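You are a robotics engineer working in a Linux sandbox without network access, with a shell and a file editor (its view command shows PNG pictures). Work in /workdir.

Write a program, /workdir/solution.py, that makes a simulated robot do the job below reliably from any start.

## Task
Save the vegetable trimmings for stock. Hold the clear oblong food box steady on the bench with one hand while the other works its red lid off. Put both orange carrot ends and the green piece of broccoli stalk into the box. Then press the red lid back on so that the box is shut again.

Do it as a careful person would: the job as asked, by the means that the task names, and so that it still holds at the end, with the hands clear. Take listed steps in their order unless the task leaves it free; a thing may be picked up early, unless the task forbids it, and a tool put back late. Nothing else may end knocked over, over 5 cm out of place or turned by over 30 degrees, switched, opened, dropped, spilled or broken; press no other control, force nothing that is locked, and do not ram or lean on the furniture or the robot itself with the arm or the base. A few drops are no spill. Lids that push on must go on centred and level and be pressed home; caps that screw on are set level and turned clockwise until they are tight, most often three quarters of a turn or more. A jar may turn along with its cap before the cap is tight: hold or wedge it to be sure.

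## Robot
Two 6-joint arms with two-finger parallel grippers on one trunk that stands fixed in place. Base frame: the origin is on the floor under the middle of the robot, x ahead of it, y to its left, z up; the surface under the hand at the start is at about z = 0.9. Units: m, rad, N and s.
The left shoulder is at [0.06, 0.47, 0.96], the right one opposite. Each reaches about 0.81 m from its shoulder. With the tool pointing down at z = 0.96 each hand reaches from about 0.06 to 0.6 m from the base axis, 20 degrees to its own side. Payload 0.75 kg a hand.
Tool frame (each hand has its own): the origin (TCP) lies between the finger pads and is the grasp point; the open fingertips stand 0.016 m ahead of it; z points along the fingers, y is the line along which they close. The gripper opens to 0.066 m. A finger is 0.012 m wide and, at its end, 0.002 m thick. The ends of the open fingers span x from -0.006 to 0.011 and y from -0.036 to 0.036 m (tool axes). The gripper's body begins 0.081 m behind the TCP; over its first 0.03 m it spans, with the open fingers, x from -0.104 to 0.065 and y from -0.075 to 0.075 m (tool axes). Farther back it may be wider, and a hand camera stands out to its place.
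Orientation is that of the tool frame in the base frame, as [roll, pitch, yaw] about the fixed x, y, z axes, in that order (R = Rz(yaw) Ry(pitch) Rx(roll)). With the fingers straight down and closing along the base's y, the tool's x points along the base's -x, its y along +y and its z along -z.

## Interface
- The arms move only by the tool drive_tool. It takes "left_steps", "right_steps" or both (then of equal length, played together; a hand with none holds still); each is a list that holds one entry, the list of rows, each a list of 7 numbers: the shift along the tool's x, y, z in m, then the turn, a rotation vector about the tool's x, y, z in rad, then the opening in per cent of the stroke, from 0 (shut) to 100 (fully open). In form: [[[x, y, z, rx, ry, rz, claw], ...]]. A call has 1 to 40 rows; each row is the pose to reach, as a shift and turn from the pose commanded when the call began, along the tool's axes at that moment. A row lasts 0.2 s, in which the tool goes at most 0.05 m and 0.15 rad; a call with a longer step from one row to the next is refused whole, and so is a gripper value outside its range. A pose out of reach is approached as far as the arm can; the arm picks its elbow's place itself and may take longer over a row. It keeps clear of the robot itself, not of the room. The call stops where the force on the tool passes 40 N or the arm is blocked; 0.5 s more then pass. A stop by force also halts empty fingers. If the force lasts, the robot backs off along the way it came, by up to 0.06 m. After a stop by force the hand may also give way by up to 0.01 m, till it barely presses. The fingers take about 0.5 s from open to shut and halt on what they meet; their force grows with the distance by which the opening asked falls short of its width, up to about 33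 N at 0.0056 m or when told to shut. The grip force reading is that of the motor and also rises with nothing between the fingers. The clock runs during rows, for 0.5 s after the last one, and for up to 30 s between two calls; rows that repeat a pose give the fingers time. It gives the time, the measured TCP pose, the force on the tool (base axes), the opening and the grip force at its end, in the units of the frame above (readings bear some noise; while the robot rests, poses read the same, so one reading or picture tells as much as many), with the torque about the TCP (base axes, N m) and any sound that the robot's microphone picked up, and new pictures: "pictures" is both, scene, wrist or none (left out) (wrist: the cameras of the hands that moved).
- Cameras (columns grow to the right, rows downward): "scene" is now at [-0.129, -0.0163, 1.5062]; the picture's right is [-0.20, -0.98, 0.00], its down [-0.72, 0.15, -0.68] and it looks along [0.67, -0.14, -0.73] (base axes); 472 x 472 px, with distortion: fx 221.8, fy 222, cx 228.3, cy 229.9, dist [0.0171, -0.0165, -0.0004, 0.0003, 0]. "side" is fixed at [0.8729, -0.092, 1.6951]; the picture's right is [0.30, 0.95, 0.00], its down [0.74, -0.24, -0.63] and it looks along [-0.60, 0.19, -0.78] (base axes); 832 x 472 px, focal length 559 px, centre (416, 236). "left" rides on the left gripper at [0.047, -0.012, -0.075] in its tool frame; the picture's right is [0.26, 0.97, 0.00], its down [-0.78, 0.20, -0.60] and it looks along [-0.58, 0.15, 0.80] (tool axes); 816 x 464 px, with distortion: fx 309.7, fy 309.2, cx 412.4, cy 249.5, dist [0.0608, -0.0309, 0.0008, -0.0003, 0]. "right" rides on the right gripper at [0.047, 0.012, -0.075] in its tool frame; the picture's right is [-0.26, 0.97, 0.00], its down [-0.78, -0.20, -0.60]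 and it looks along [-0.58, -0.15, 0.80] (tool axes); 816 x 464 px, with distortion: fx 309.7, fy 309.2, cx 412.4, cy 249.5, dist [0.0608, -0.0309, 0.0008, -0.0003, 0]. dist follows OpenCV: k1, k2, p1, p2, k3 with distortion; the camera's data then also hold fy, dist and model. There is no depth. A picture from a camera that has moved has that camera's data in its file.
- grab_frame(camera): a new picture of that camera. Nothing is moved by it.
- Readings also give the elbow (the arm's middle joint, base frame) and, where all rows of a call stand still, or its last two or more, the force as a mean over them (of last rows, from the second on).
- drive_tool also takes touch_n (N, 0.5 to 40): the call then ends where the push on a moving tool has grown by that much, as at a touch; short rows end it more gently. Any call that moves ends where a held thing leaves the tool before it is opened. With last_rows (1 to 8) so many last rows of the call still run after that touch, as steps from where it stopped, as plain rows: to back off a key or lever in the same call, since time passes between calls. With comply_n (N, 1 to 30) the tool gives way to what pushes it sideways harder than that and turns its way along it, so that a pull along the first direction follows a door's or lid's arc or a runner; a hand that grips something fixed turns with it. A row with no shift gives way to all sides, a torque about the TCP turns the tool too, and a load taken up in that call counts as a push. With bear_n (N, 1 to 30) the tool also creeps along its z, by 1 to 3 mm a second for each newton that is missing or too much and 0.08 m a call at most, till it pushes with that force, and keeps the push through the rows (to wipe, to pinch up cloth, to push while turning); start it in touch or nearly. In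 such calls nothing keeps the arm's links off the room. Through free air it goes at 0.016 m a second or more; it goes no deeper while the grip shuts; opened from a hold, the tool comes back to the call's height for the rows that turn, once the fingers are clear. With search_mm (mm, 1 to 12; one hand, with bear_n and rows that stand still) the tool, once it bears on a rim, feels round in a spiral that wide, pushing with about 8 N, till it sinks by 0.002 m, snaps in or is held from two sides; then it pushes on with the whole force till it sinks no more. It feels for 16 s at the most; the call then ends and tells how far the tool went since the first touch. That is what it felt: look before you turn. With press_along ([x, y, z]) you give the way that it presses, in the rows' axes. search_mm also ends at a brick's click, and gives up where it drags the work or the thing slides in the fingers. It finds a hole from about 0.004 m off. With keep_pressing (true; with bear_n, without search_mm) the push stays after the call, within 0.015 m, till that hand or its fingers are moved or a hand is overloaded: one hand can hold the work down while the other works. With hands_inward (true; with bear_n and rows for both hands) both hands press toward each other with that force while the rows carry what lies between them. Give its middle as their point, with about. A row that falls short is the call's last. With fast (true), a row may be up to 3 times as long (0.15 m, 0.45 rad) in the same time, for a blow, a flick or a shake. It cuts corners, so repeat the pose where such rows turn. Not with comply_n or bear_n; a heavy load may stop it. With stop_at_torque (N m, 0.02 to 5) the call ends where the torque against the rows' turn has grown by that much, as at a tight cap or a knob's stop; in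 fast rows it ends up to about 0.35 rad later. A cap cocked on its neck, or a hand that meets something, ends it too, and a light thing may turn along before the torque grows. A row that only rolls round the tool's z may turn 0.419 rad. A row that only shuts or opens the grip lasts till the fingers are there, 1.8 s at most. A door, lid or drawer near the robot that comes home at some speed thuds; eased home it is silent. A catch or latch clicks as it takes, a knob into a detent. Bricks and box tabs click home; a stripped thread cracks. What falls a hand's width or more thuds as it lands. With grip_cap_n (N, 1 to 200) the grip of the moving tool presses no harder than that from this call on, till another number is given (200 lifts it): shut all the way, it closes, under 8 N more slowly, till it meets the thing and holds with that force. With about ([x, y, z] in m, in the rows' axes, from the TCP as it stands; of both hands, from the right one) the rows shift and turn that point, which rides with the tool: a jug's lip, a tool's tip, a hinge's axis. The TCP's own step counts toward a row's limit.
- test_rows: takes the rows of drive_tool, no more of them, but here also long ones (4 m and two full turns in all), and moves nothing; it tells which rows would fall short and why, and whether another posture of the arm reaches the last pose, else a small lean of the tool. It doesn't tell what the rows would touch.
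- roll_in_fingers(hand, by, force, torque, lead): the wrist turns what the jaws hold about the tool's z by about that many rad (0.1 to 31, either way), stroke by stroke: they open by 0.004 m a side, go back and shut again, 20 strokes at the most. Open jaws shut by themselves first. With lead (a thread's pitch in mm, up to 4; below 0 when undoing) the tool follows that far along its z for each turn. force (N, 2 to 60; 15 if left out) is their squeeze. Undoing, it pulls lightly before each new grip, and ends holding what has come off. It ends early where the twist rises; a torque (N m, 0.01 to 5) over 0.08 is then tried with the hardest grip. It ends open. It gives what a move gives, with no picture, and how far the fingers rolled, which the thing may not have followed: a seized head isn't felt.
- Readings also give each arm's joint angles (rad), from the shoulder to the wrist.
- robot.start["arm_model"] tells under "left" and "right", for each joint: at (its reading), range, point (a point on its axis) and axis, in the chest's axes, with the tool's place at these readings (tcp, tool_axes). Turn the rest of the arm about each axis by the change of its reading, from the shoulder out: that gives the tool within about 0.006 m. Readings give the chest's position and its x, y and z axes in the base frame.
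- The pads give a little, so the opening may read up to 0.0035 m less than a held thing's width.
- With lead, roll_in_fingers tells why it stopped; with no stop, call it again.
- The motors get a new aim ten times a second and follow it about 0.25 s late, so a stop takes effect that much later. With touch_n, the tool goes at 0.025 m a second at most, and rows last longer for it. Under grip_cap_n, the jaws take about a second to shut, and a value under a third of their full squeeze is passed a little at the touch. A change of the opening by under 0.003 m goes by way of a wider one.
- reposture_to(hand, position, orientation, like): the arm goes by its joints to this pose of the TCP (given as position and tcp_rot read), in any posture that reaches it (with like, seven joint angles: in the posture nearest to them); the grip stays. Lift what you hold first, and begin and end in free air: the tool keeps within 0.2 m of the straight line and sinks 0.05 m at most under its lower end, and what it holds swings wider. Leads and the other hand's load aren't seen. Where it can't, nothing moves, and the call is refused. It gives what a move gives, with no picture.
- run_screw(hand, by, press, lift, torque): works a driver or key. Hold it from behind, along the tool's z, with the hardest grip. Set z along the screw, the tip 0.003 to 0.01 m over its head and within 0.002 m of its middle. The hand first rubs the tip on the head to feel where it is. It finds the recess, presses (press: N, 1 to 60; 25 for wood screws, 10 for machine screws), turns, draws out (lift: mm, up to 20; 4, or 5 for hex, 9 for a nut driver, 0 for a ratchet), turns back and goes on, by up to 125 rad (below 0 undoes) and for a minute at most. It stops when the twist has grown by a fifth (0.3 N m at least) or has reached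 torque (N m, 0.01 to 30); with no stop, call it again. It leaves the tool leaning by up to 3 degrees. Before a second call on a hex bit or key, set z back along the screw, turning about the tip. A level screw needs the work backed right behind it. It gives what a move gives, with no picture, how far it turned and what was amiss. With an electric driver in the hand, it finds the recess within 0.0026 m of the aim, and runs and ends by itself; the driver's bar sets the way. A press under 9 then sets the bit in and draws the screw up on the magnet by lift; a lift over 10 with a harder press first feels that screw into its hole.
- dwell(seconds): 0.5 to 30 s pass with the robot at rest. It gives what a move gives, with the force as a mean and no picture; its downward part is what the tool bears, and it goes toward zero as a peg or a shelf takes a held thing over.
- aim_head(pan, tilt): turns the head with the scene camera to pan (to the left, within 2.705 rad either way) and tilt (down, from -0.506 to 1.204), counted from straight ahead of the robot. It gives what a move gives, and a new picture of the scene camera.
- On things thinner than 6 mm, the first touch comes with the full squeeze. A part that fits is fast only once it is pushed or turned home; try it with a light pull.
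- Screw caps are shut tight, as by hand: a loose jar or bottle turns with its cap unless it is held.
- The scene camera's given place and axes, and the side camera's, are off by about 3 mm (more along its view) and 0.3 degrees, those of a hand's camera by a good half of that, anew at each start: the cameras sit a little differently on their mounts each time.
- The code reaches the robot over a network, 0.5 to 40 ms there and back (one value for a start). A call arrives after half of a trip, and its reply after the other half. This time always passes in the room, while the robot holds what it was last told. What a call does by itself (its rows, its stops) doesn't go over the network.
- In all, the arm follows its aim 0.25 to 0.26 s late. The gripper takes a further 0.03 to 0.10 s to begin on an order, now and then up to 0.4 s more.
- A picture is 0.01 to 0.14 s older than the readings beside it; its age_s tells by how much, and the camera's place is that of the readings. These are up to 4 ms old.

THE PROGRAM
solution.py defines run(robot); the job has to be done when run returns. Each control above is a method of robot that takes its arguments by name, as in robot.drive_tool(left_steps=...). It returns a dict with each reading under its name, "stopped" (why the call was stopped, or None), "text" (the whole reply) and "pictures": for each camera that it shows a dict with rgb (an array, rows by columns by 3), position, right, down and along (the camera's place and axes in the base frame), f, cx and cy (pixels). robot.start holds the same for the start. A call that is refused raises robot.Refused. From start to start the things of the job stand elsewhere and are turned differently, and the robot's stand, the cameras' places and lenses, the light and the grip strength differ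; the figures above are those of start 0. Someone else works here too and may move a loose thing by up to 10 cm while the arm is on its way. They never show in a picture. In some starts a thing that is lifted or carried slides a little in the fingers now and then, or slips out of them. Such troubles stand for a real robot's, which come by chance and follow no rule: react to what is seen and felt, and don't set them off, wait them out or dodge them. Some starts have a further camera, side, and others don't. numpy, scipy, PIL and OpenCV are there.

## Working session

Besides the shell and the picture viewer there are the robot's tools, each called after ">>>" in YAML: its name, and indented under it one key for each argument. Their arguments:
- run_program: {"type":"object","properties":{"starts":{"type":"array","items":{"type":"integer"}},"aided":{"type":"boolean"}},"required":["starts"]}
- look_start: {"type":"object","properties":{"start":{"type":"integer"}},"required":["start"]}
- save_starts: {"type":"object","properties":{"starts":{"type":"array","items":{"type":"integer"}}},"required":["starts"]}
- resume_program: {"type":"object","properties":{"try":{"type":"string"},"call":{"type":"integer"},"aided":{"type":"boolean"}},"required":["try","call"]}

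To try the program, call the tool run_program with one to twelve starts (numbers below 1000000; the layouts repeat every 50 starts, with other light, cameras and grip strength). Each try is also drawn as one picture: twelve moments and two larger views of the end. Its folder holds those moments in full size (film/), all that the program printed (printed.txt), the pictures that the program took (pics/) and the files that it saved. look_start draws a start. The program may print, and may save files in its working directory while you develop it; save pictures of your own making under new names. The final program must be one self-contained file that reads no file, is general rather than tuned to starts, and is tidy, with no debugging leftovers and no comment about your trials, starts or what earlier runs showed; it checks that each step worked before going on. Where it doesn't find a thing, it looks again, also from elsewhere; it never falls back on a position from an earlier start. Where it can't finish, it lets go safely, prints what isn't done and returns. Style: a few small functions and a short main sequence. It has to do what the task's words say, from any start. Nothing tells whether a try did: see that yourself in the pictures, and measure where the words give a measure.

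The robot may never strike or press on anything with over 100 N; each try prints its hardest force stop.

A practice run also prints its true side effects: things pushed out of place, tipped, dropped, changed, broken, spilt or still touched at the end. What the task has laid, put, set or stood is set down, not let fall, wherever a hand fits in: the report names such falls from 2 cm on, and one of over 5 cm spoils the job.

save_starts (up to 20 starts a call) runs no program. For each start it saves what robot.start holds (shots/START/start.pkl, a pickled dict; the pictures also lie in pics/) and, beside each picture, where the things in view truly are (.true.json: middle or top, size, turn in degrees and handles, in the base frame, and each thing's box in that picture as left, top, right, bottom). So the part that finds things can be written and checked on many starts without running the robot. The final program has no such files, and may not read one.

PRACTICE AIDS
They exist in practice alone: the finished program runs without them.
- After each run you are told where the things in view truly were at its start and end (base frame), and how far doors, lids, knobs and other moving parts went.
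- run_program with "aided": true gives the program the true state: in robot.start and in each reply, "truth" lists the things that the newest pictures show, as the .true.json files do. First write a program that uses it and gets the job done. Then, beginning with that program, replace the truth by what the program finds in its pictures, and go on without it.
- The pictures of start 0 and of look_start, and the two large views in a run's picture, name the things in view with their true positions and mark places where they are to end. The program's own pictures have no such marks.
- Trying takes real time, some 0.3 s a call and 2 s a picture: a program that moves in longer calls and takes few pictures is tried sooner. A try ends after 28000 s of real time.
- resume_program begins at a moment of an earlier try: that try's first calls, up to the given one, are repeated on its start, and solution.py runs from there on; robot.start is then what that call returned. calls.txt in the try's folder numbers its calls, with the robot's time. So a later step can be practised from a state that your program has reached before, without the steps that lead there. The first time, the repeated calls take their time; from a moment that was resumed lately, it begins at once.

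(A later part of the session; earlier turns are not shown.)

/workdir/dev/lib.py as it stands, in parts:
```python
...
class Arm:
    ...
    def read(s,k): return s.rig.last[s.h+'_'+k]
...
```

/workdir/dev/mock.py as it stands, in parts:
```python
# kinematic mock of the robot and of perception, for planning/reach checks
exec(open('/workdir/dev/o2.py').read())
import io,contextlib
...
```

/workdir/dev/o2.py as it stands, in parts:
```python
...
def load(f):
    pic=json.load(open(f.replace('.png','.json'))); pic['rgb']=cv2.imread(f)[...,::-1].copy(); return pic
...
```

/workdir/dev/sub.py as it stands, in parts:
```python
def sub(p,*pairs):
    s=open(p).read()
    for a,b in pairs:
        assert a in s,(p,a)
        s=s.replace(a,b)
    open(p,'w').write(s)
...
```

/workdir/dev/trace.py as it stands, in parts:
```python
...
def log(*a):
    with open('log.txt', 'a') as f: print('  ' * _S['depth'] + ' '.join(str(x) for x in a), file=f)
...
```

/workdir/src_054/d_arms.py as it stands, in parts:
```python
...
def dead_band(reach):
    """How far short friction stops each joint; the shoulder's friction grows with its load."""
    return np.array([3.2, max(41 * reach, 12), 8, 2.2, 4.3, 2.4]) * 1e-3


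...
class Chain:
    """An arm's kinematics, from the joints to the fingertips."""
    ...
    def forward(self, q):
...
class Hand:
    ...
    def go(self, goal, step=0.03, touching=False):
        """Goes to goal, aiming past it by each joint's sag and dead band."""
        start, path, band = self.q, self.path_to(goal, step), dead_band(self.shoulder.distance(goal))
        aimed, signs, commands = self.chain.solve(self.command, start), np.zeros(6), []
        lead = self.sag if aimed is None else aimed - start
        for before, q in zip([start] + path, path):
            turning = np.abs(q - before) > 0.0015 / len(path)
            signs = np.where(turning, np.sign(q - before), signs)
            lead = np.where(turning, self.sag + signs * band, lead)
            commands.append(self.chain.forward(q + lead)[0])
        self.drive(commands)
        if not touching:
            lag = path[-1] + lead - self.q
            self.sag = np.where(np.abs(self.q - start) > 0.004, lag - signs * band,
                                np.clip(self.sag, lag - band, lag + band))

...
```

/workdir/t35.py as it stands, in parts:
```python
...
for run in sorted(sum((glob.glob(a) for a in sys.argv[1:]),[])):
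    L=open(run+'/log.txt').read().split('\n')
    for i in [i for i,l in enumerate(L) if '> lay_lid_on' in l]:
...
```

```bash
cd /workdir; sed -i "s#    L=open(run+'/log.txt')#    if not glob.glob(run+'/log.txt'): continue\n    L=open(run+'/log.txt')#" t35.py; python3 t35.py 'runs/05[1-3]_*' 'runs/05[56]_*' 2>&1 | cut -c1-220
```

```text
052_start215 true-seen xy [-1.8  0.1] z -0.5 boxz -1.0 yaw -0.2 zoff [-1.6 -0.1  1.6  2.4  1.3  0.6  0.6]   lid [ 381 -196 1007] y-86 t8 
053_start215 true-seen xy [-0.4  1.3] z -0.5 boxz -1.7 yaw 0.2 zoff [ 0.7 -0.   0.6  2.8  3.5  1.7  0.7]   lid [ 373 -204 1007] y-85 t7 
055_start256 true-seen xy [-1.5 -0.3] z -1.0 boxz -0.9 yaw 0.9 zoff [ 0.9  0.7  1.1  1.1  1.6 -0.8  0.1]   lid [ 321 -170 1008] y-92 t8 
055_start270 true-seen xy [-0.2  3.6] z -2.4 boxz -1.5 yaw -0.1 zoff [-0.8  1.5 -0.   0.4  1.8  0.7  1.2]   lid [ 302 -108 1001] y-89 t8 
056_start256 true-seen xy [-2.4 -0.7] z -1.4 boxz -0.5 yaw 1.0 zoff [ 1.7 -0.8  0.4  1.   1.6  0.5 -0.2]   lid [ 353 -186 1006] y-92 t8 
056_start270 true-seen xy [-1.7  2.4] z -1.9 boxz -2.2 yaw -0.3 zoff [-0.2 -4.5 -7.5 -4.1 -3.5 -3.9 -1.6]   lid [ 304 -113 1002] y-88 t8 TROUBLE
056_start270 true-seen xy [-1.1  0.5] z -1.3 boxz 0.4 yaw -0.7 zoff [ 0.2 -0.2 -4.9 -3.9 -6.8 -6.4 -3.7]   lid [ 335 -122 1002] y-94 t9 TROUBLE
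056_start270 true-seen xy [-0.4 -0.5] z -1.3 boxz 0.2 yaw 1.0 zoff [-2.8  0.5  1.2  1.7  2.2  0.9  0.7]   lid [ 302 -104 1004] y-91 t8 
056_start301 true-seen xy [-2.   2.8] z -0.4 boxz 0.2 yaw -0.7 zoff [ 0.2 -1.7 -0.5 -1.2  0.1 -1.4 -0.6]   lid [ 304 -191 1006] y-89 t8 
056_start306 true-seen xy [-1.5  0.2] z -1.0 boxz -0.1 yaw -1.1 zoff [-1.2  0.9  1.9  2.6  3.1  0.4  1.1]   lid [ 353 -185 1007] y-92 t7 
runs/056_start307 early
056_start307 true-seen xy [-1.5  0.3] z -1.5 boxz -0.9 yaw 0.3 zoff [-2.6  2.1  2.9  2.4  1.5  2.1  2.1]   lid [ 354 -169 1004] y-91 t8 
056_start309 true-seen xy [-0.9  1.4] z -1.6 boxz 0.2 yaw 0.4 zoff [-0.7  0.3  0.1  1.1  2.1 -0.7 -0.5]   lid [ 301 -185 1007] y-89 t8 
056_start310 true-seen xy [-1.2  0.3] z -1.2 boxz -0.7 yaw 0.7 zoff [ 0.1 -1.4  2.   2.6  2.8  1.   0.5]   lid [ 316 -138 1004] y-89 t8 
056_start311 true-seen xy [-1.6  1. ] z -0.1 boxz -0.5 yaw 0.1 zoff [ 0.7 -0.1  0.4  1.6  1.5 -1.7 -0.5]   lid [ 354 -208 1007] y-91 t8 
056_start313 true-seen xy [-1.7  0.9] z -1.1 boxz -0.6 yaw 0.5 zoff [ 0.1 -1.1 -0.5  0.2 -0.4 -2.3 -0.4]   lid [ 300 -241 1006] y-90 t8 
056_start317 true-seen xy [-0.3  1.5] z -1.2 boxz -1.0 yaw 0.8 zoff [-0.1 -1.1  1.3  1.7  2.2  0.9  0.3]   lid [ 300 -182 1004] y-90 t4 
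runs/056_start318 early
056_start318 true-seen xy [-1.4 -1. ] z -1.3 boxz -0.8 yaw -0.6 zoff [ 1.3 -1.2 -0.1  0.5  0.5 -1.3 -0.6]   lid [ 304 -181 1001] y-90 t8 
056_start320 true-seen xy [-3.1 -0.2] z -0.7 boxz -0.3 yaw -0.8 zoff [ 0.4 -0.8 -1.1 -0.7 -0.7 -1.9 -0.9]   lid [ 303 -109 1007] y-89 t8 
```

```bash
cd /workdir; cat > t53.py <<'EOF'
import pickle,sys,numpy as np
np.set_printoptions(precision=1,suppress=True,linewidth=220)
for r,a,b in (('056_start270',229,240),('056_start270',292,303),('056_start320',0,0),('049_start214',0,0),('055_start270',0,0)):
    M=pickle.load(open(f'runs/{r}/moves.pkl','rb'))
    if not a:
        i=[k for k,m in enumerate(M) if m['step']==0.003][0]; a,b=M[i-1]['call'],M[i+7]['call']
    print(r)
    for m in M:
        if a<=m['call']<=b and m['cmd'] is not None:
            print(m['call'],int(m['touching']),'move',((m['goal']-m['q0'])*1e3)[:3],'miss',((m['q']-m['goal'])*1e3)[:5],'cmd-q',((m['cmd']-m['q'])*1e3)[:3],'sag',(m['sag']*1e3)[:3],'q',m['q'][:3].round(2).tolist())
EOF
python3 t53.py
```

```text
056_start270
229 0 move [ 555.   674.8 -715.5] miss [-9.   5.4  0.   0.3 10.1] cmd-q [  0.9  13.6 -10.7] sag [-2.3 -4.6 -2.7] q [0.99, 0.1, 1.6]
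232 0 move [13.1  0.4 36.6] miss [-0.1  4.9 -5.8  2.4  3.9] cmd-q [ 1.   8.7 11.1] sag [-2.2  8.7  3.1] q [1.0, 0.11, 1.63]
233 1 move [ 0.1  2.5 36.9] miss [ 3.7 12.  -2.3 -3.1 -2.8] cmd-q [-2.8 14.9 13.4] sag [-2.2  8.7  3.1] q [1.01, 0.12, 1.67]
234 1 move [-22.5 -46.9  47.4] miss [ -1.   16.6   2.7  -0.8 -12.6] cmd-q [ -4.4 -25.7   8.4] sag [-2.2  8.7  3.1] q [0.98, 0.09, 1.72]
235 1 move [-44.7 -79.6 126.3] miss [  1.7  11.6  -0.8  -3.8 -10.7] cmd-q [ -7.1 -20.6  11.9] sag [-2.2  8.7  3.1] q [0.94, 0.03, 1.84]
236 1 move [168.2 -99.6 163.2] miss [-1.2 10.1 -1.4  6.5 -3.2] cmd-q [  2.2 -19.   12.5] sag [-2.2  8.7  3.1] q [1.11, -0.06, 2.01]
237 1 move [-45.6  15.  -27.2] miss [ 0.3  7.5  2.4  1.1 -2.5] cmd-q [-5.7 19.1 -7.3] sag [-2.2  8.7  3.1] q [1.06, -0.04, 1.98]
238 1 move [-128.9   71.7 -127.7] miss [  4.5   2.8   3.2   0.3 -10.6] cmd-q [-9.9 23.9 -8.1] sag [-2.2  8.7  3.1] q [0.94, 0.03, 1.86]
240 1 move [-29.  -92.5 -46.9] miss [ 0.9 16.4 -2.3 -5.9 -0.1] cmd-q [ -6.3 -25.   -2.6] sag [-2.2  8.7  3.1] q [0.91, -0.04, 1.8]
056_start270
292 0 move [ 671.2  691.8 -752.9] miss [  4.    4.7   3.7 -10.8  -6.7] cmd-q [  3.4  22.  -24. ] sag [  0.2   3.4 -16. ] q [0.91, 0.13, 1.57]
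295 0 move [-8.4  0.9 31. ] miss [  1.1   7.1 -10.5  -1.7   3.4] cmd-q [-4.  14.8  2.5] sag [-0.8 14.8 -5.5] q [0.91, 0.14, 1.59]
296 1 move [-1.1 -0.  41.7] miss [ 0.6  2.7 -3.7 -0.5  4.1] cmd-q [-4.6 12.2  6.2] sag [-0.8 14.8 -5.5] q [0.91, 0.14, 1.63]
297 1 move [-19.5 -37.2  49.4] miss [  7.1  19.3 -11.6  -2.5   7.2] cmd-q [-11.1 -22.6  14.2] sag [-0.8 14.8 -5.5] q [0.89, 0.13, 1.67]
298 1 move [-52.8 -80.9 142.5] miss [  5.9  17.9 -13.8  -9.7   9.2] cmd-q [ -9.9 -21.   16.4] sag [-0.8 14.8 -5.5] q [0.85, 0.06, 1.8]
299 1 move [ 156.9 -111.9  180.3] miss [ -0.9  22.9 -11.1  13.4  10.1] cmd-q [  3.2 -26.   13.6] sag [-0.8 14.8 -5.5] q [1.0, -0.03, 1.97]
300 1 move [-44.    3.3 -19.6] miss [ 1.4 20.9 -9.1  0.7  6.6] cmd-q [-5.5 12.2 -4.4] sag [-0.8 14.8 -5.5] q [0.96, -0.0, 1.94]
301 1 move [-124.7   63.  -119.7] miss [ 3.7 14.1 -7.7  1.6  6. ] cmd-q [-7.7 19.1 -5.7] sag [-0.8 14.8 -5.5] q [0.84, 0.08, 1.81]
303 1 move [-34.  -88.3 -47.6] miss [  0.7  22.3 -11.   -2.7  10.4] cmd-q [ -4.7 -25.1  -2.5] sag [-0.8 14.8 -5.5] q [0.8, 0.01, 1.75]
056_start320
225 0 move [ 692.6  627.4 -670.6] miss [  4.9   4.6  -7.2 -19.4   1.8] cmd-q [  6.9  14.9 -13.2] sag [ 3.7 -3.2 -5.2] q [1.04, 0.07, 1.64]
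228 0 move [-2.3  0.9 45.3] miss [ 3.1  2.6 -4.7 -5.6  1. ] cmd-q [-2.6 12.3  7.5] sag [ 0.6 -3.2 -0.5] q [1.04, 0.07, 1.68]
229 1 move [-3.1  5.4 35.4] miss [ 3.  -1.   4.  -3.7 -3.6] cmd-q [-5.6 15.9  3.6] sag [ 0.6 -3.2 -0.5] q [1.04, 0.08, 1.72]
230 1 move [-21.2 -34.5  40.8] miss [ 1.2  2.   1.8  3.6 -5.2] cmd-q [ -3.8 -22.9   5.7] sag [ 0.6 -3.2 -0.5] q [1.02, 0.04, 1.76]
231 1 move [-45.5 -65.  127.2] miss [ 3.5  0.6  1.7 -1.3 -3.6] cmd-q [ -6.  -21.4   5.8] sag [ 0.6 -3.2 -0.5] q [0.98, -0.02, 1.89]
232 1 move [172.2 -73.  156.8] miss [ 1.9  1.4 -0.9  9.1  1.9] cmd-q [  2.  -22.    8.4] sag [ 0.6 -3.2 -0.5] q [1.15, -0.09, 2.05]
233 1 move [-51.   21.6 -24.9] miss [-2.5  3.8 -1.1 13.4  3.4] cmd-q [-0.  10.8 -7.3] sag [ 0.6 -3.2 -0.5] q [1.1, -0.07, 2.02]
234 1 move [-130.5   63.5 -120.8] miss [ 3.7 -0.1  2.3 -0.7  1. ] cmd-q [ -6.2  14.8 -10.8] sag [ 0.6 -3.2 -0.5] q [0.97, -0.0, 1.9]
236 1 move [ -22.3 -104.1  -35.4] miss [-2.1  0.3  3.3  5.4 -1. ] cmd-q [ -0.4 -20.6 -11.8] sag [ 0.6 -3.2 -0.5] q [0.94, -0.11, 1.87]
049_start214
209 0 move [ 761.5  648.6 -785.6] miss [ 11.    4.4   2.7 -13.   -6.3] cmd-q [  1.7  15.8 -15.9] sag [-1.5 -4.1 -7.9] q [1.09, 0.23, 1.43]
212 0 move [-10.4  -0.8  35.7] miss [-0.6  8.6 -8.6 -1.7  4.8] cmd-q [-4.1  7.2  8.6] sag [-0.9  7.2  0.6] q [1.08, 0.24, 1.45]
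213 1 move [ 0.6 -2.8 40.7] miss [-0.5  1.9  3.8 -1.1 -3.5] cmd-q [ -3.7 -14.6   4.8] sag [-0.9  7.2  0.6] q [1.08, 0.24, 1.5]
214 1 move [-13.4 -40.6  50.9] miss [ 1.1  6.9  4.   0.7 -4.6] cmd-q [ -5.2 -19.1   4.6] sag [-0.9  7.2  0.6] q [1.07, 0.2, 1.55]
215 1 move [-34.5 -78.4 144.3] miss [ 2.1  6.5 -1.  -3.6  2.1] cmd-q [ -6.3 -18.5   9.6] sag [-0.9  7.2  0.6] q [1.04, 0.13, 1.7]
216 1 move [158.3 -70.1 147. ] miss [ 2.4  6.7  7.7 -1.2 -3.2] cmd-q [ -0.2 -18.7   0.9] sag [-0.9  7.2  0.6] q [1.2, 0.07, 1.85]
217 1 move [-46.1  11.9 -31.7] miss [ 2.1  8.7  6.  -0.8 -4.2] cmd-q [ -6.2  18.  -13.4] sag [-0.9  7.2  0.6] q [1.15, 0.09, 1.83]
218 1 move [-125.    51.3 -118.9] miss [  1.3   5.1   5.4   6.4 -10.8] cmd-q [ -5.5  21.7 -12.8] sag [-0.9  7.2  0.6] q [1.03, 0.15, 1.71]
220 1 move [-18.1 -94.9 -32. ] miss [-2.5  6.2  5.4  2.4 -0.8] cmd-q [ -1.6 -17.8 -12.7] sag [-0.9  7.2  0.6] q [1.01, 0.06, 1.68]
055_start270
276 0 move [ 625.1  676.9 -707.5] miss [  6.2   1.    8.7 -11.8  -7.6] cmd-q [  1.9  18.6 -17.9] sag [-1.3  0.3 -9.9] q [1.0, 0.1, 1.62]
279 0 move [-8.1  9.1 20. ] miss [ -1.2  13.1 -15.1   1.6   7.2] cmd-q [-3.3  5.5 13.2] sag [ -0.1 -12.8   5.2] q [0.99, 0.12, 1.62]
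280 1 move [ 1.2 -5.6 46. ] miss [-2.5 -1.2 -3.9  0.2  7.2] cmd-q [ -0.8 -30.   17.1] sag [ -0.1 -12.8   5.2] q [0.99, 0.12, 1.66]
281 1 move [-16.5 -33.4  48.9] miss [ 0.7 -1.8  3.5  1.2 -7.5] cmd-q [ -4.  -28.9   9.7] sag [ -0.1 -12.8   5.2] q [0.97, 0.08, 1.72]
282 1 move [-46.5 -59.6 125.2] miss [ 2.6 -4.8  4.5 -8.2 -6.9] cmd-q [ -5.9 -25.8   8.7] sag [ -0.1 -12.8   5.2] q [0.93, 0.02, 1.85]
283 1 move [164.4 -85.7 156.8] miss [ 2.7 -6.2  1.3  0.6  3.2] cmd-q [  0.4 -24.3  11.9] sag [ -0.1 -12.8   5.2] q [1.1, -0.07, 2.0]
284 1 move [-49.   31.9 -30.6] miss [ 2.4 -1.2  1.1 -1.5 -5.6] cmd-q [-5.7  6.3 -3.9] sag [ -0.1 -12.8   5.2] q [1.05, -0.04, 1.97]
285 1 move [-128.9   82.5 -125.8] miss [ 0.5 -7.9  7.4 -1.1 -6.6] cmd-q [ -3.8  13.2 -10.1] sag [ -0.1 -12.8   5.2] q [0.92, 0.03, 1.86]
287 1 move [-34.4 -92.2 -45.6] miss [  1.2 -12.4   8.9  -4.   -2.8] cmd-q [ -4.5 -17.8 -11.7] sag [ -0.1 -12.8   5.2] q [0.88, -0.07, 1.81]
```

```bash
cd /workdir; cat > t54.py <<'EOF'
exec(open('/workdir/dev/o2.py').read())
np.set_printoptions(precision=1,suppress=True,linewidth=220)
st=pickle.load(open(glob.glob('runs/056_start256/state_find*')[0],'rb'))['start']
C={n:Chain(st,n) for n in('left','right')}
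D=[]
for r in sorted(glob.glob('runs/04[5-9]_*')+glob.glob('runs/05*')):
    if not os.path.exists(r+'/moves.pkl'): continue
    try: M=pickle.load(open(r+'/moves.pkl','rb'))
    except Exception: continue
    for h in C:
        prev=np.zeros(6); S=[]
        for m in M:
            if m['hand']!=h or m['cmd'] is None or m['goal'] is None: continue
            tips,J=C[h].forward(m['q']); band=dead_band(np.linalg.norm((tips.p-C[h].points[0])[:2]))
            s=(m['cmd']-m['goal']-prev)/band; sg=np.where(np.abs(np.abs(s)-1)<0.15,np.sign(s),0)
            plan=m['goal']-m['q0']; sg=np.where(np.abs(plan)<0.0015,0,sg)
            S.append(dict(m,band=band,sg=sg,J=J,lag=m['cmd']-m['q'],plan=plan,act=m['q']-m['q0'],run=r)); prev=m['sag']
        D.append(S)
def replay(rule):
    out={'hook':[], 'short':[], 'last':[]}
    for S in D:
        sag=np.zeros(6)
        for m in S:
            err=np.where((m['sg']!=0)&(np.abs(m['plan'])>0.004),sag+m['sg']*m['band']-m['lag'],0); e=(m['J'][:3]@err)*1e3
            if np.abs(e).max()<25:
                if m['step']==0.003: out['hook'].append(e)
                elif m['step']<=0.008 and not m['touching']: out['short'].append(e)
                elif m['step']==0.004: out['last'].append(e)
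            if not m['touching']: sag=rule(sag,m)
    return '  '.join('%s z%s rms%s'%(k,np.percentile(np.array(v)[:,2],[0,1,50,99,100]),np.sqrt((np.array(v)**2).mean(0))) for k,v in out.items())
def mk(cond,g=1):
    def rule(sag,m):
        lag,b=m['lag'],m['band']
        return np.where(cond(m),sag+g*(lag-m['sg']*b-sag),np.clip(sag,lag-b,lag+b))
    return rule
A=lambda m:np.abs(m['act'])>0.004
print('now      ',replay(mk(A)))
for t in(0.004,0.008,0.015):
  for g in(1,.7,.5):
    print('plan',t,g,replay(mk(lambda m:A(m)&(np.abs(m['plan'])>t)&(m['sg']!=0),g)))
print('dir      ',replay(mk(lambda m:m['act']*m['sg']>0.004)))
print('dir .7   ',replay(mk(lambda m:m['act']*m['sg']>0.004,.7)))
print('dir .5   ',replay(mk(lambda m:m['act']*m['sg']>0.004,.5)))
EOF
OMP_NUM_THREADS=1 python3 t54.py
```

```text
now       hook z[-8.1 -6.1  0.6  3.8  4.9] rms[1.  1.  1.8]  short z[-16.2  -6.8  -0.2   4.5  16.9] rms[0.8 0.8 2.1]  last z[-3.1 -2.5  0.4  4.2  4.6] rms[0.9 0.8 1.7]
plan 0.004 1 hook z[-4.1 -3.7  0.6  3.9  4.9] rms[1.  1.  1.6]  short z[-7.9 -6.3 -0.3  4.2 17.7] rms[0.8 0.9 1.9]  last z[-3.1 -2.5  0.4  4.3  4.6] rms[0.9 0.8 1.7]
plan 0.004 0.7 hook z[-3.6 -3.   0.6  3.8  4.3] rms[0.9 1.  1.5]  short z[-7.4 -6.2 -0.4  4.  17.3] rms[0.8 0.8 1.9]  last z[-2.9 -2.5  0.4  4.4  4.9] rms[0.9 0.8 1.7]
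plan 0.004 0.5 hook z[-4.2 -2.7  0.5  3.8  4.3] rms[1.  1.1 1.4]  short z[-9.9 -6.7 -0.6  3.5 17.2] rms[0.8 0.9 2.2]  last z[-3.2 -2.8  0.4  4.5  5.3] rms[0.8 0.8 1.8]
plan 0.008 1 hook z[-4.2 -4.1  0.5  3.9  4.9] rms[1.  1.  1.6]  short z[-7.9 -6.3 -0.3  4.5 16. ] rms[0.9 0.9 2. ]  last z[-3.1 -2.5  0.4  4.3  4.6] rms[0.9 0.9 1.7]
plan 0.008 0.7 hook z[-3.9 -3.3  0.5  3.8  4.3] rms[0.9 1.  1.5]  short z[-9.5 -6.3 -0.5  4.  16.3] rms[0.8 0.9 2. ]  last z[-2.9 -2.5  0.4  4.4  4.9] rms[0.9 0.8 1.7]
plan 0.008 0.5 hook z[-4.2 -3.3  0.5  3.8  4.3] rms[1.  1.1 1.5]  short z[-9.9 -6.9 -0.7  3.5 16.6] rms[0.9 0.9 2.3]  last z[-3.2 -2.8  0.4  4.5  5.3] rms[0.8 0.8 1.8]
plan 0.015 1 hook z[-5.7 -5.   0.3  4.2  4.9] rms[1.  1.  1.9]  short z[-18.   -6.6  -0.5   5.6  16.7] rms[0.9 0.9 2.3]  last z[-3.1 -2.7  0.4  4.3  4.6] rms[0.9 0.9 1.8]
plan 0.015 0.7 hook z[-4.6 -4.   0.3  3.9  4.3] rms[1.  1.1 1.7]  short z[-17.8  -6.8  -0.8   4.8  16.7] rms[0.9 0.9 2.3]  last z[-2.9 -2.5  0.4  4.4  4.9] rms[0.9 0.8 1.7]
plan 0.015 0.5 hook z[-4.2 -3.9  0.4  4.   4.3] rms[1.  1.1 1.6]  short z[-17.7  -7.6  -0.9   3.6  16.7] rms[0.9 0.9 2.6]  last z[-3.3 -2.9  0.4  4.5  5.3] rms[0.8 0.9 1.8]
dir       hook z[-2.9 -2.2  0.8  4.   4.9] rms[1.  1.  1.5]  short z[-7.9 -6.3 -0.2  4.1 17.7] rms[0.9 0.9 1.9]  last z[-3.1 -2.5  0.4  4.2  4.6] rms[0.9 0.8 1.7]
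dir .7    hook z[-3.4 -1.9  0.7  3.8  4.3] rms[0.9 1.  1.4]  short z[-9.1 -5.9 -0.4  4.  17.3] rms[0.8 0.9 1.9]  last z[-2.9 -2.6  0.5  4.5  4.9] rms[0.9 0.8 1.7]
dir .5    hook z[-3.9 -2.2  0.5  3.8  4.4] rms[1.  1.1 1.4]  short z[-13.4  -6.8  -0.5   3.5  17.2] rms[0.8 0.9 2.3]  last z[-3.3 -2.7  0.5  4.7  5.3] rms[0.9 0.8 1.8]
```

```bash
cd /workdir; python3 - <<'EOF'
exec(open('dev/sub.py').read())
sub('src/d_arms.py',("np.where(np.abs(self.q - start) > 0.004, lag","np.where((self.q - start) * signs > 0.004, lag"))
EOF
./build.sh dev/trace.py
for r in 307 317 318; do echo == $r; grep -n "TROUBLE" -B7 -A16 runs/056_start$r/log.txt | cut -c1-210; done
```

```text
== 307
246-      = fit_lid [ 384.3 -418.3  927.5] y-90.1 t0.4 
247-      [193] go right [ 336. -387.  937.] off [ 0.8  0.1 -0.3] [-0.   0.3  0.1] q [2.37 0.56 0.95 1.15] w 0.03
248-      [194] look right
249-      = fit_lid [ 383.8 -418.4  928. ] y-90.1 t0.4 
250-      [195] go right [ 339. -379.  922.] off [-0.1  1.2  1.1] [ 0.2 -0.1  0. ] q [2.41 0.6  0.87 1.13] w 0.03
251-      [196] jaws right 0 {'force': 5, 'rows': 8} -> 0.0118 7.1
252-      [197] jaws right 0 {} -> 0.0111 32.9
253:    !! TROUBLE the lid has slipped out
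254-> let_go 
255-     [199] ** stopped in row 1 (right hand): the held thing left the tool; the commanded pose is now the measured one []
256:  !! TROUBLE a move was stopped in row 1 (right hand): the held thing left the tool; the commanded pose is now the measured one
257-> let_go 
258-  [201] jaws right 0.009 {} -> 0.0081 0.0
259-  [204] jaws left 0.0749 {} -> 0.0659 0.0
260-> shut_box 
261-  > take_loose_lid_off 
262-       [205] TRUE foo [ 362 -180  930] y-91 t0 | car [ 358 -144  912] y-171 t0 | bro [ 351 -179  913] y180 t0 | car [ 347 -216  912] y109 t0 | lid [ 381 -388  918] y-83 t0
263-    = spot_lid [ 377.2 -385.9  938.9] y-80.8 t2.9 
264-    [207] look right
265-    = fit_lid [ 386.  -391.5  926.5] y-83.3 t1.3 
266-  > lay_lid_on 
267-    [209] look right
268-    = fit_box [ 366.5 -182.5  899.1] y-90.7 t0.2 
269-    = trimmings_in car [ 370.3 -147.2  900. ] y0.0 t0.0 
270-    > pinch_lid right, [-39.  -44.5  -6. ] y-173.1 t28.9, 0.03
271-      [214] look right
272-      = fit_lid [ 386.2 -392.1  927.6] y-83.4 t1.1 
== 317
182-      [143] go right [417.  37. 944.] off [ 0.1 -0.8  0.2] [-0. -0. -0.] q [ 1.13  0.07  0.89 -0.06] w 0.0496
183-      [144] go right [420.  42. 932.] off [ 0.2  1.1 -0. ] [ 0.2  0.1 -0. ] q [ 1.1   0.07  0.88 -0.06] w 0.0496
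184-      [145] look right
185-      = see_trimming car [425.4  52.  902.4] y0.0 t0.0 
186-      [146] go right [427.  54. 907.] off [-0.1  1.5  0.5] [-0.  -0.  -0.1] q [ 1.05  0.06  0.86 -0.05] w 0.0496
187-      [147] jaws right 0 {'force': 12, 'rows': 7} -> 0.0301 10.1
188-         [148] ** stopped in row 8 (right hand): the held thing left the tool; the commanded pose is now the measured one []
189:      !! TROUBLE a move was stopped in row 8 (right hand): the held thing left the tool; the commanded pose is now the measured one
190-> let_go 
191-  [150] jaws right 0.009 {} -> 0.0081 0.1
192-  [153] jaws left 0.075 {} -> 0.066 0.0
193-> fill_box 
194-  > take_stock 
195-       [155] TRUE foo [ 311 -196  930] y-92 t0 | car [ 307 -161  912] y-152 t0 | bro [470 -99 909] y51 t0 | car [434  56 908] y40 t0 | lid [ 326 -435  918] y-90 t0
196-    [155] look right
197-    = fit_box [ 307.3 -191.3  898.8] y-90.3 t0.5 
198-    = trimmings_in car [ 307.7 -155.6  900.1] y0.0 t0.0 
199-    = trimmings_in car [ 311.5 -158.3  899.9] y0.0 t0.0, bro [468.3 -95.1 900. ] y-131.5 t0.0, car [434.5  62.1 900. ] y-0.0 t0.0 
200-  = take_stock in[car [ 307.7 -155.6  900.1] y0.0 t0.0] out[bro [468.3 -95.1 900. ] y-131.5 t0.0, car [434.5  62.1 900. ] y-0.0 t0.0] 
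201-  > put_in_box , in[car [ 307.7 -155.6  900.1] y0.0 t0.0] out[bro [468.3 -95.1 900. ] y-131.5 t0.0, car [434.5  62.1 900. ] y-0.0 t0.0], car [434.5  62.1 900. ] y-0.0 t0.0, [1.4 2.4 4.7] y-120.0 t30.0
202-    > pick right, car [434.5  62.1 900. ] y-0.0 t0.0, [1.4 2.4 4.7] y-120.0 t30.0
203-      [158] go right [ 416.   30. 1005.] off [-9.   4.8 -9.1] [-1.4  0.1  0.2] q [ 0.99  0.04  1.08 -0.03] w 0.0499
204-         [160] TRUE foo [ 311 -196  930] y-92 t0 | car [ 307 -161  912] y-152 t0 | bro [470 -99 909] y51 t0 | car [434  56 908] y40 t0
205-      [160] look right
== 318
108-    = fit_lid [ 310.9 -184.6 1015.1] y-89.0 t1.6 
109-    = grip_on_lid [-39.   43.4  -0.7] y-179.9 t25.0 
110-       [83] TRUE foo [ 310 -188  930] y-89 t0 | car [ 439 -155  908] y133 t0 | bro [292  40 909] y3 t0 | car [399 -60 908] y103 t0 | lid [ 325 -422  936] y-90 t3
111-    [83] look right
112-    = fit_lid [ 322.7 -422.8  946.3] y-90.7 t1.6 
113-    = grip_on_lid [-38.8  43.3   0.4] y-179.5 t23.5 
114-       [84] ** stopped in row 6 (right hand): the held thing left the tool; the commanded pose is now the measured one []
115:    !! TROUBLE a move was stopped in row 6 (right hand): the held thing left the tool; the commanded pose is now the measured one
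116-> let_go 
117-  [86] jaws right 0.009 {} -> 0.008 0.2
118-  [87] go right [ 366. -405.  976.] off [ 0.9 -1.9  1.8] [-0.5 -0.3 -0.4] q [2.   0.38 1.32 1.48] w 0.008
119-  [91] jaws left 0.0728 {} -> 0.0659 0.0
120-  [92] go left [334. -92. 937.] off [ 2.2  0.7 10. ] [-0.7 -0.5 -0. ] q [ 1.18  1.11  1.02 -1.56] w 0.0659
121-  [93] go left [ 336.  -91. 1005.] off [-0.8  1.4 11.4] [-1.  -0.7  0.2] q [ 1.08  1.04  1.1  -1.42] w 0.0659
122-> open_box 
123-  > take_loose_lid_off 
124-       [95] TRUE foo [ 310 -188  930] y-89 t0 | car [ 439 -155  908] y133 t0 | bro [292  40 909] y3 t0 | car [399 -60 908] y103 t0 | lid [ 319 -423  918] y-87 t0
125-    = spot_lid [ 313.2 -417.7  933.9] y-85.1 t2.4 
126-    [97] look right
127-    = fit_lid [ 316.9 -424.8  927.7] y-87.3 t1.0 
128-> fill_box 
129-  > take_stock 
130-    [99] look right
131-    = fit_box [ 309.5 -189.4  898.7] y-89.6 t0.4 
--
247-      [196] go right [ 268. -394.  938.] off [-0.5  1.   0.4] [-0.1  0.2 -0.1] q [2.53 0.49 1.06 1.23] w 0.03
248-      [197] look right
249-      = fit_lid [ 317.7 -423.9  928.1] y-87.5 t0.7 
250-      [198] go right [ 272. -387.  922.] off [1.1 0.2 0.4] [-0.1 -0.6  0.4] q [2.57 0.52 0.96 1.19] w 0.03
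251-      [199] jaws right 0 {'force': 5, 'rows': 8} -> 0.0192 4.1
252-      [200] jaws right 0 {} -> 0.0106 33.1
253-       [201] ** stopped in row 6 (right hand): the held thing left the tool; the commanded pose is now the measured one []
254:    !! TROUBLE a move was stopped in row 6 (right hand): the held thing left the tool; the commanded pose is now the measured one
255-> let_go 
256-  [203] jaws right 0.009 {} -> 0.008 0.1
257-  [206] jaws left 0.0749 {} -> 0.0659 0.1
258-> shut_box 
259-  > take_loose_lid_off 
260-       [207] TRUE foo [ 310 -188  930] y-89 t0 | car [ 305 -152  912] y88 t0 | bro [ 302 -187  913] y1 t0 | car [ 306 -224  912] y44 t0 | lid [ 319 -420  918] y-83 t0
261-    = spot_lid [ 309.  -411.1  939.6] y-80.2 t2.8 
262-    [209] look right
263-    = fit_lid [ 317.3 -421.5  927.3] y-83.8 t0.5 
264-  > lay_lid_on 
265-    [211] look right
266-    = fit_box [ 308.6 -189.6  899.2] y-89.6 t0.1 
267-    = trimmings_in car [ 313.6 -153.4  899.9] y0.0 t0.0, car [ 315.6 -225.9  899.9] y0.0 t0.0 
268-    > pinch_lid right, [-39.  -44.5  -6. ] y-173.1 t28.9, 0.03
269-      [216] look right
270-      = fit_lid [ 317.5 -421.2  927.7] y-83.8 t1.0 
```

```bash
cd /workdir; cat > t55.py <<'EOF'
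import re,sys,glob,numpy as np
R=[]
for run in sorted(glob.glob('runs/04[3-9]_*')+glob.glob('runs/05*')):
    if not glob.glob(run+'/log.txt'): continue
    L=open(run+'/log.txt').read().split('\n')
    for i,l in enumerate(L):
        if '> pinch_lid' not in l: continue
        kind='loose' if 't28.9' in l else 'shut'
        j=next((k for k in range(i+1,len(L)) if 'jaws right 0 {}' in L[k] or 'TROUBLE' in L[k]),None)
        if j is None or 'TROUBLE' in L[j]: continue
        off=np.array(re.search(r'off \[([^]]*)\]',L[j-2]).group(1).split(),float) if 'off' in L[j-2] else np.full(3,np.nan)
        w1=float(L[j-1].split()[-2]) if 'jaws' in L[j-1] else np.nan; w2,f2=map(float,L[j].split()[-2:])
        e=next((k for k in range(j+1,len(L)) if 'jaws right' in L[k] or 'TROUBLE' in L[k]),len(L)-1)
        g=[np.array(re.search(r'\[([^]]*)\]',x).group(1).split(),float)[2] for x in L[j:e] if '= grip_on_lid' in x]
        bad=L[e].strip()[11:70] if 'TROUBLE' in L[e] else ''
        R.append((kind,g[0] if g else np.nan,g[-1] if g else np.nan,bad))
        if bad or (g and max(g)>-0.5): print(run[5:].ljust(13),kind,'off',off,'w',w1,w2,f2,'gz',g,bad)
for k in('shut','loose'):
    a=np.array([r[1:3] for r in R if r[0]==k]); print(k,len(a),np.nanpercentile(a,[0,10,50,90,100],axis=0).T)
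EOF
python3 t55.py
```

```text
043_start150  shut off [ 1.1 -1.3  3.7] w 0.0116 0.0108 23.5 gz [np.float64(-1.5), np.float64(-0.4)] 
043_start158  shut off [ 0.4 -0.7  4.1] w 0.0117 0.0109 24.8 gz [] a move was stopped in row 4 (left hand): the held thing lef
043_start160  shut off [ 1.  -0.5  5. ] w 0.0173 0.0109 25.6 gz [np.float64(0.9), np.float64(1.4)] 
043_start176  shut off [ 1.5 -0.3  3.6] w 0.0116 0.0109 22.5 gz [np.float64(-1.2), np.float64(0.8)] 
043_start184  shut off [ 1.  -0.2  2.2] w 0.0118 0.0109 27.0 gz [] a move was stopped in row 1 (left hand): the held thing lef
043_start184  shut off [2.2 0.6 3.1] w 0.012 0.0109 26.5 gz [] a move was stopped in row 4 (left hand): the held thing lef
043_start184  loose off [0.3 0.7 0.6] w 0.0151 0.0112 26.8 gz [] the lid is not where it should be
045_start201  shut off [ 0.5 -0.2  3.3] w 0.0115 0.0109 33.1 gz [np.float64(-1.1), np.float64(0.1)] 
045_start203  shut off [ 0.  -0.1  3.7] w 0.0146 0.0109 27.9 gz [np.float64(-0.2), np.float64(2.0)] 
045_start208  shut off [ 0.7 -1.1  4. ] w 0.0126 0.0109 30.5 gz [np.float64(0.4), np.float64(0.6)] 
045_start209  shut off [ 1.5 -1.9  4. ] w 0.0196 0.0108 23.1 gz [np.float64(-1.8), np.float64(-0.2)] 
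045_start221  shut off [ 0.6 -0.4  4. ] w 0.0118 0.0107 33.1 gz [np.float64(-1.2), np.float64(-0.2)] 
045_start228  shut off [ 1.2 -0.9  3.7] w 0.0192 0.0109 32.8 gz [np.float64(-1.2), np.float64(0.2)] 
045_start230  shut off [ 1.3 -1.1  4.5] w 0.0186 0.0109 20.3 gz [np.float64(-1.6), np.float64(-0.3)] 
045_start232  shut off [ 0.6 -1.8  3.8] w 0.0192 0.0107 33.3 gz [np.float64(-0.4), np.float64(1.0)] 
046_start230  shut off [0.8 0.1 4.5] w 0.0198 0.0109 20.3 gz [np.float64(-1.0), np.float64(0.7)] 
046_start69   shut off [1.4 0.7 3.4] w 0.0198 0.0108 33.0 gz [np.float64(-2.3), np.float64(-1.2)] a move was stopped in row 6 (right hand): the held thing le
046_start72   shut off [ 0.2 -1.2  3.5] w 0.0171 0.0108 25.7 gz [np.float64(-1.3), np.float64(0.4)] 
049_start204  shut off [ 1.4 -0.7  3.4] w 0.0141 0.0108 30.0 gz [np.float64(1.1), np.float64(1.2)] 
049_start226  shut off [ 2.  -0.1  3.6] w 0.0117 0.011 29.4 gz [np.float64(0.2), np.float64(0.6)] 
050_start204  shut off [ 0.3 -0.7  3.2] w 0.0116 0.0108 29.9 gz [np.float64(-0.5), np.float64(0.3)] 
050_start212  shut off [0.6 0.9 4.1] w 0.0115 0.0109 32.6 gz [np.float64(0.1), np.float64(0.4)] 
050_start214  shut off [ 1.  -0.1  3.6] w 0.0116 0.0108 28.0 gz [np.float64(-1.4), np.float64(0.2)] 
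052_start215  loose off [0.3 2.4 0.8] w 0.0191 0.0113 21.4 gz [np.float64(-0.6), np.float64(-0.4)] 
055_start270  shut off [ 1.  -2.9  4.2] w 0.0147 0.0107 32.7 gz [np.float64(-2.0), np.float64(-0.3)] 
056_start270  shut off [ 0.  -1.8  4.2] w 0.0117 0.0107 33.2 gz [np.float64(-1.0), np.float64(0.1)] 
056_start270  loose off [0.4 0.7 1.3] w 0.019 0.0107 33.0 gz [np.float64(-1.4), np.float64(-0.3)] 
056_start301  shut off [ 1.  -0.9  4. ] w 0.0197 0.0108 31.0 gz [np.float64(1.0), np.float64(1.2)] 
056_start307  loose off [-0.1  1.2  1.1] w 0.0118 0.0111 32.9 gz [] the lid has slipped out
056_start310  shut off [ 1.3 -0.2  3.8] w 0.0119 0.0109 28.5 gz [np.float64(-1.2), np.float64(0.7)] 
056_start317  shut off [ 1.8 -2.6  3.9] w 0.0177 0.0109 33.1 gz [np.float64(-1.6), np.float64(2.6)] 
056_start318  shut off [ 1.4 -1.4  3.5] w 0.0196 0.0106 33.1 gz [np.float64(-0.7), np.float64(0.4)] a move was stopped in row 6 (right hand): the held thing le
056_start318  loose off [1.1 0.2 0.4] w 0.0192 0.0106 33.1 gz [] a move was stopped in row 6 (right hand): the held thing le
056_start320  shut off [ 0.2 -0.5  4.2] w 0.0163 0.0108 30.6 gz [np.float64(-1.7), np.float64(-0.0)] 
shut 46 [[-2.8  -2.3  -1.5   0.18  1.1 ]
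 [-2.1  -1.58 -0.2   1.16  2.6 ]]
loose 44 [[-5.2 -2.4 -1.3 -0.7 -0.6]
 [-5.1 -1.9 -1.2 -0.8 -0.3]]
```

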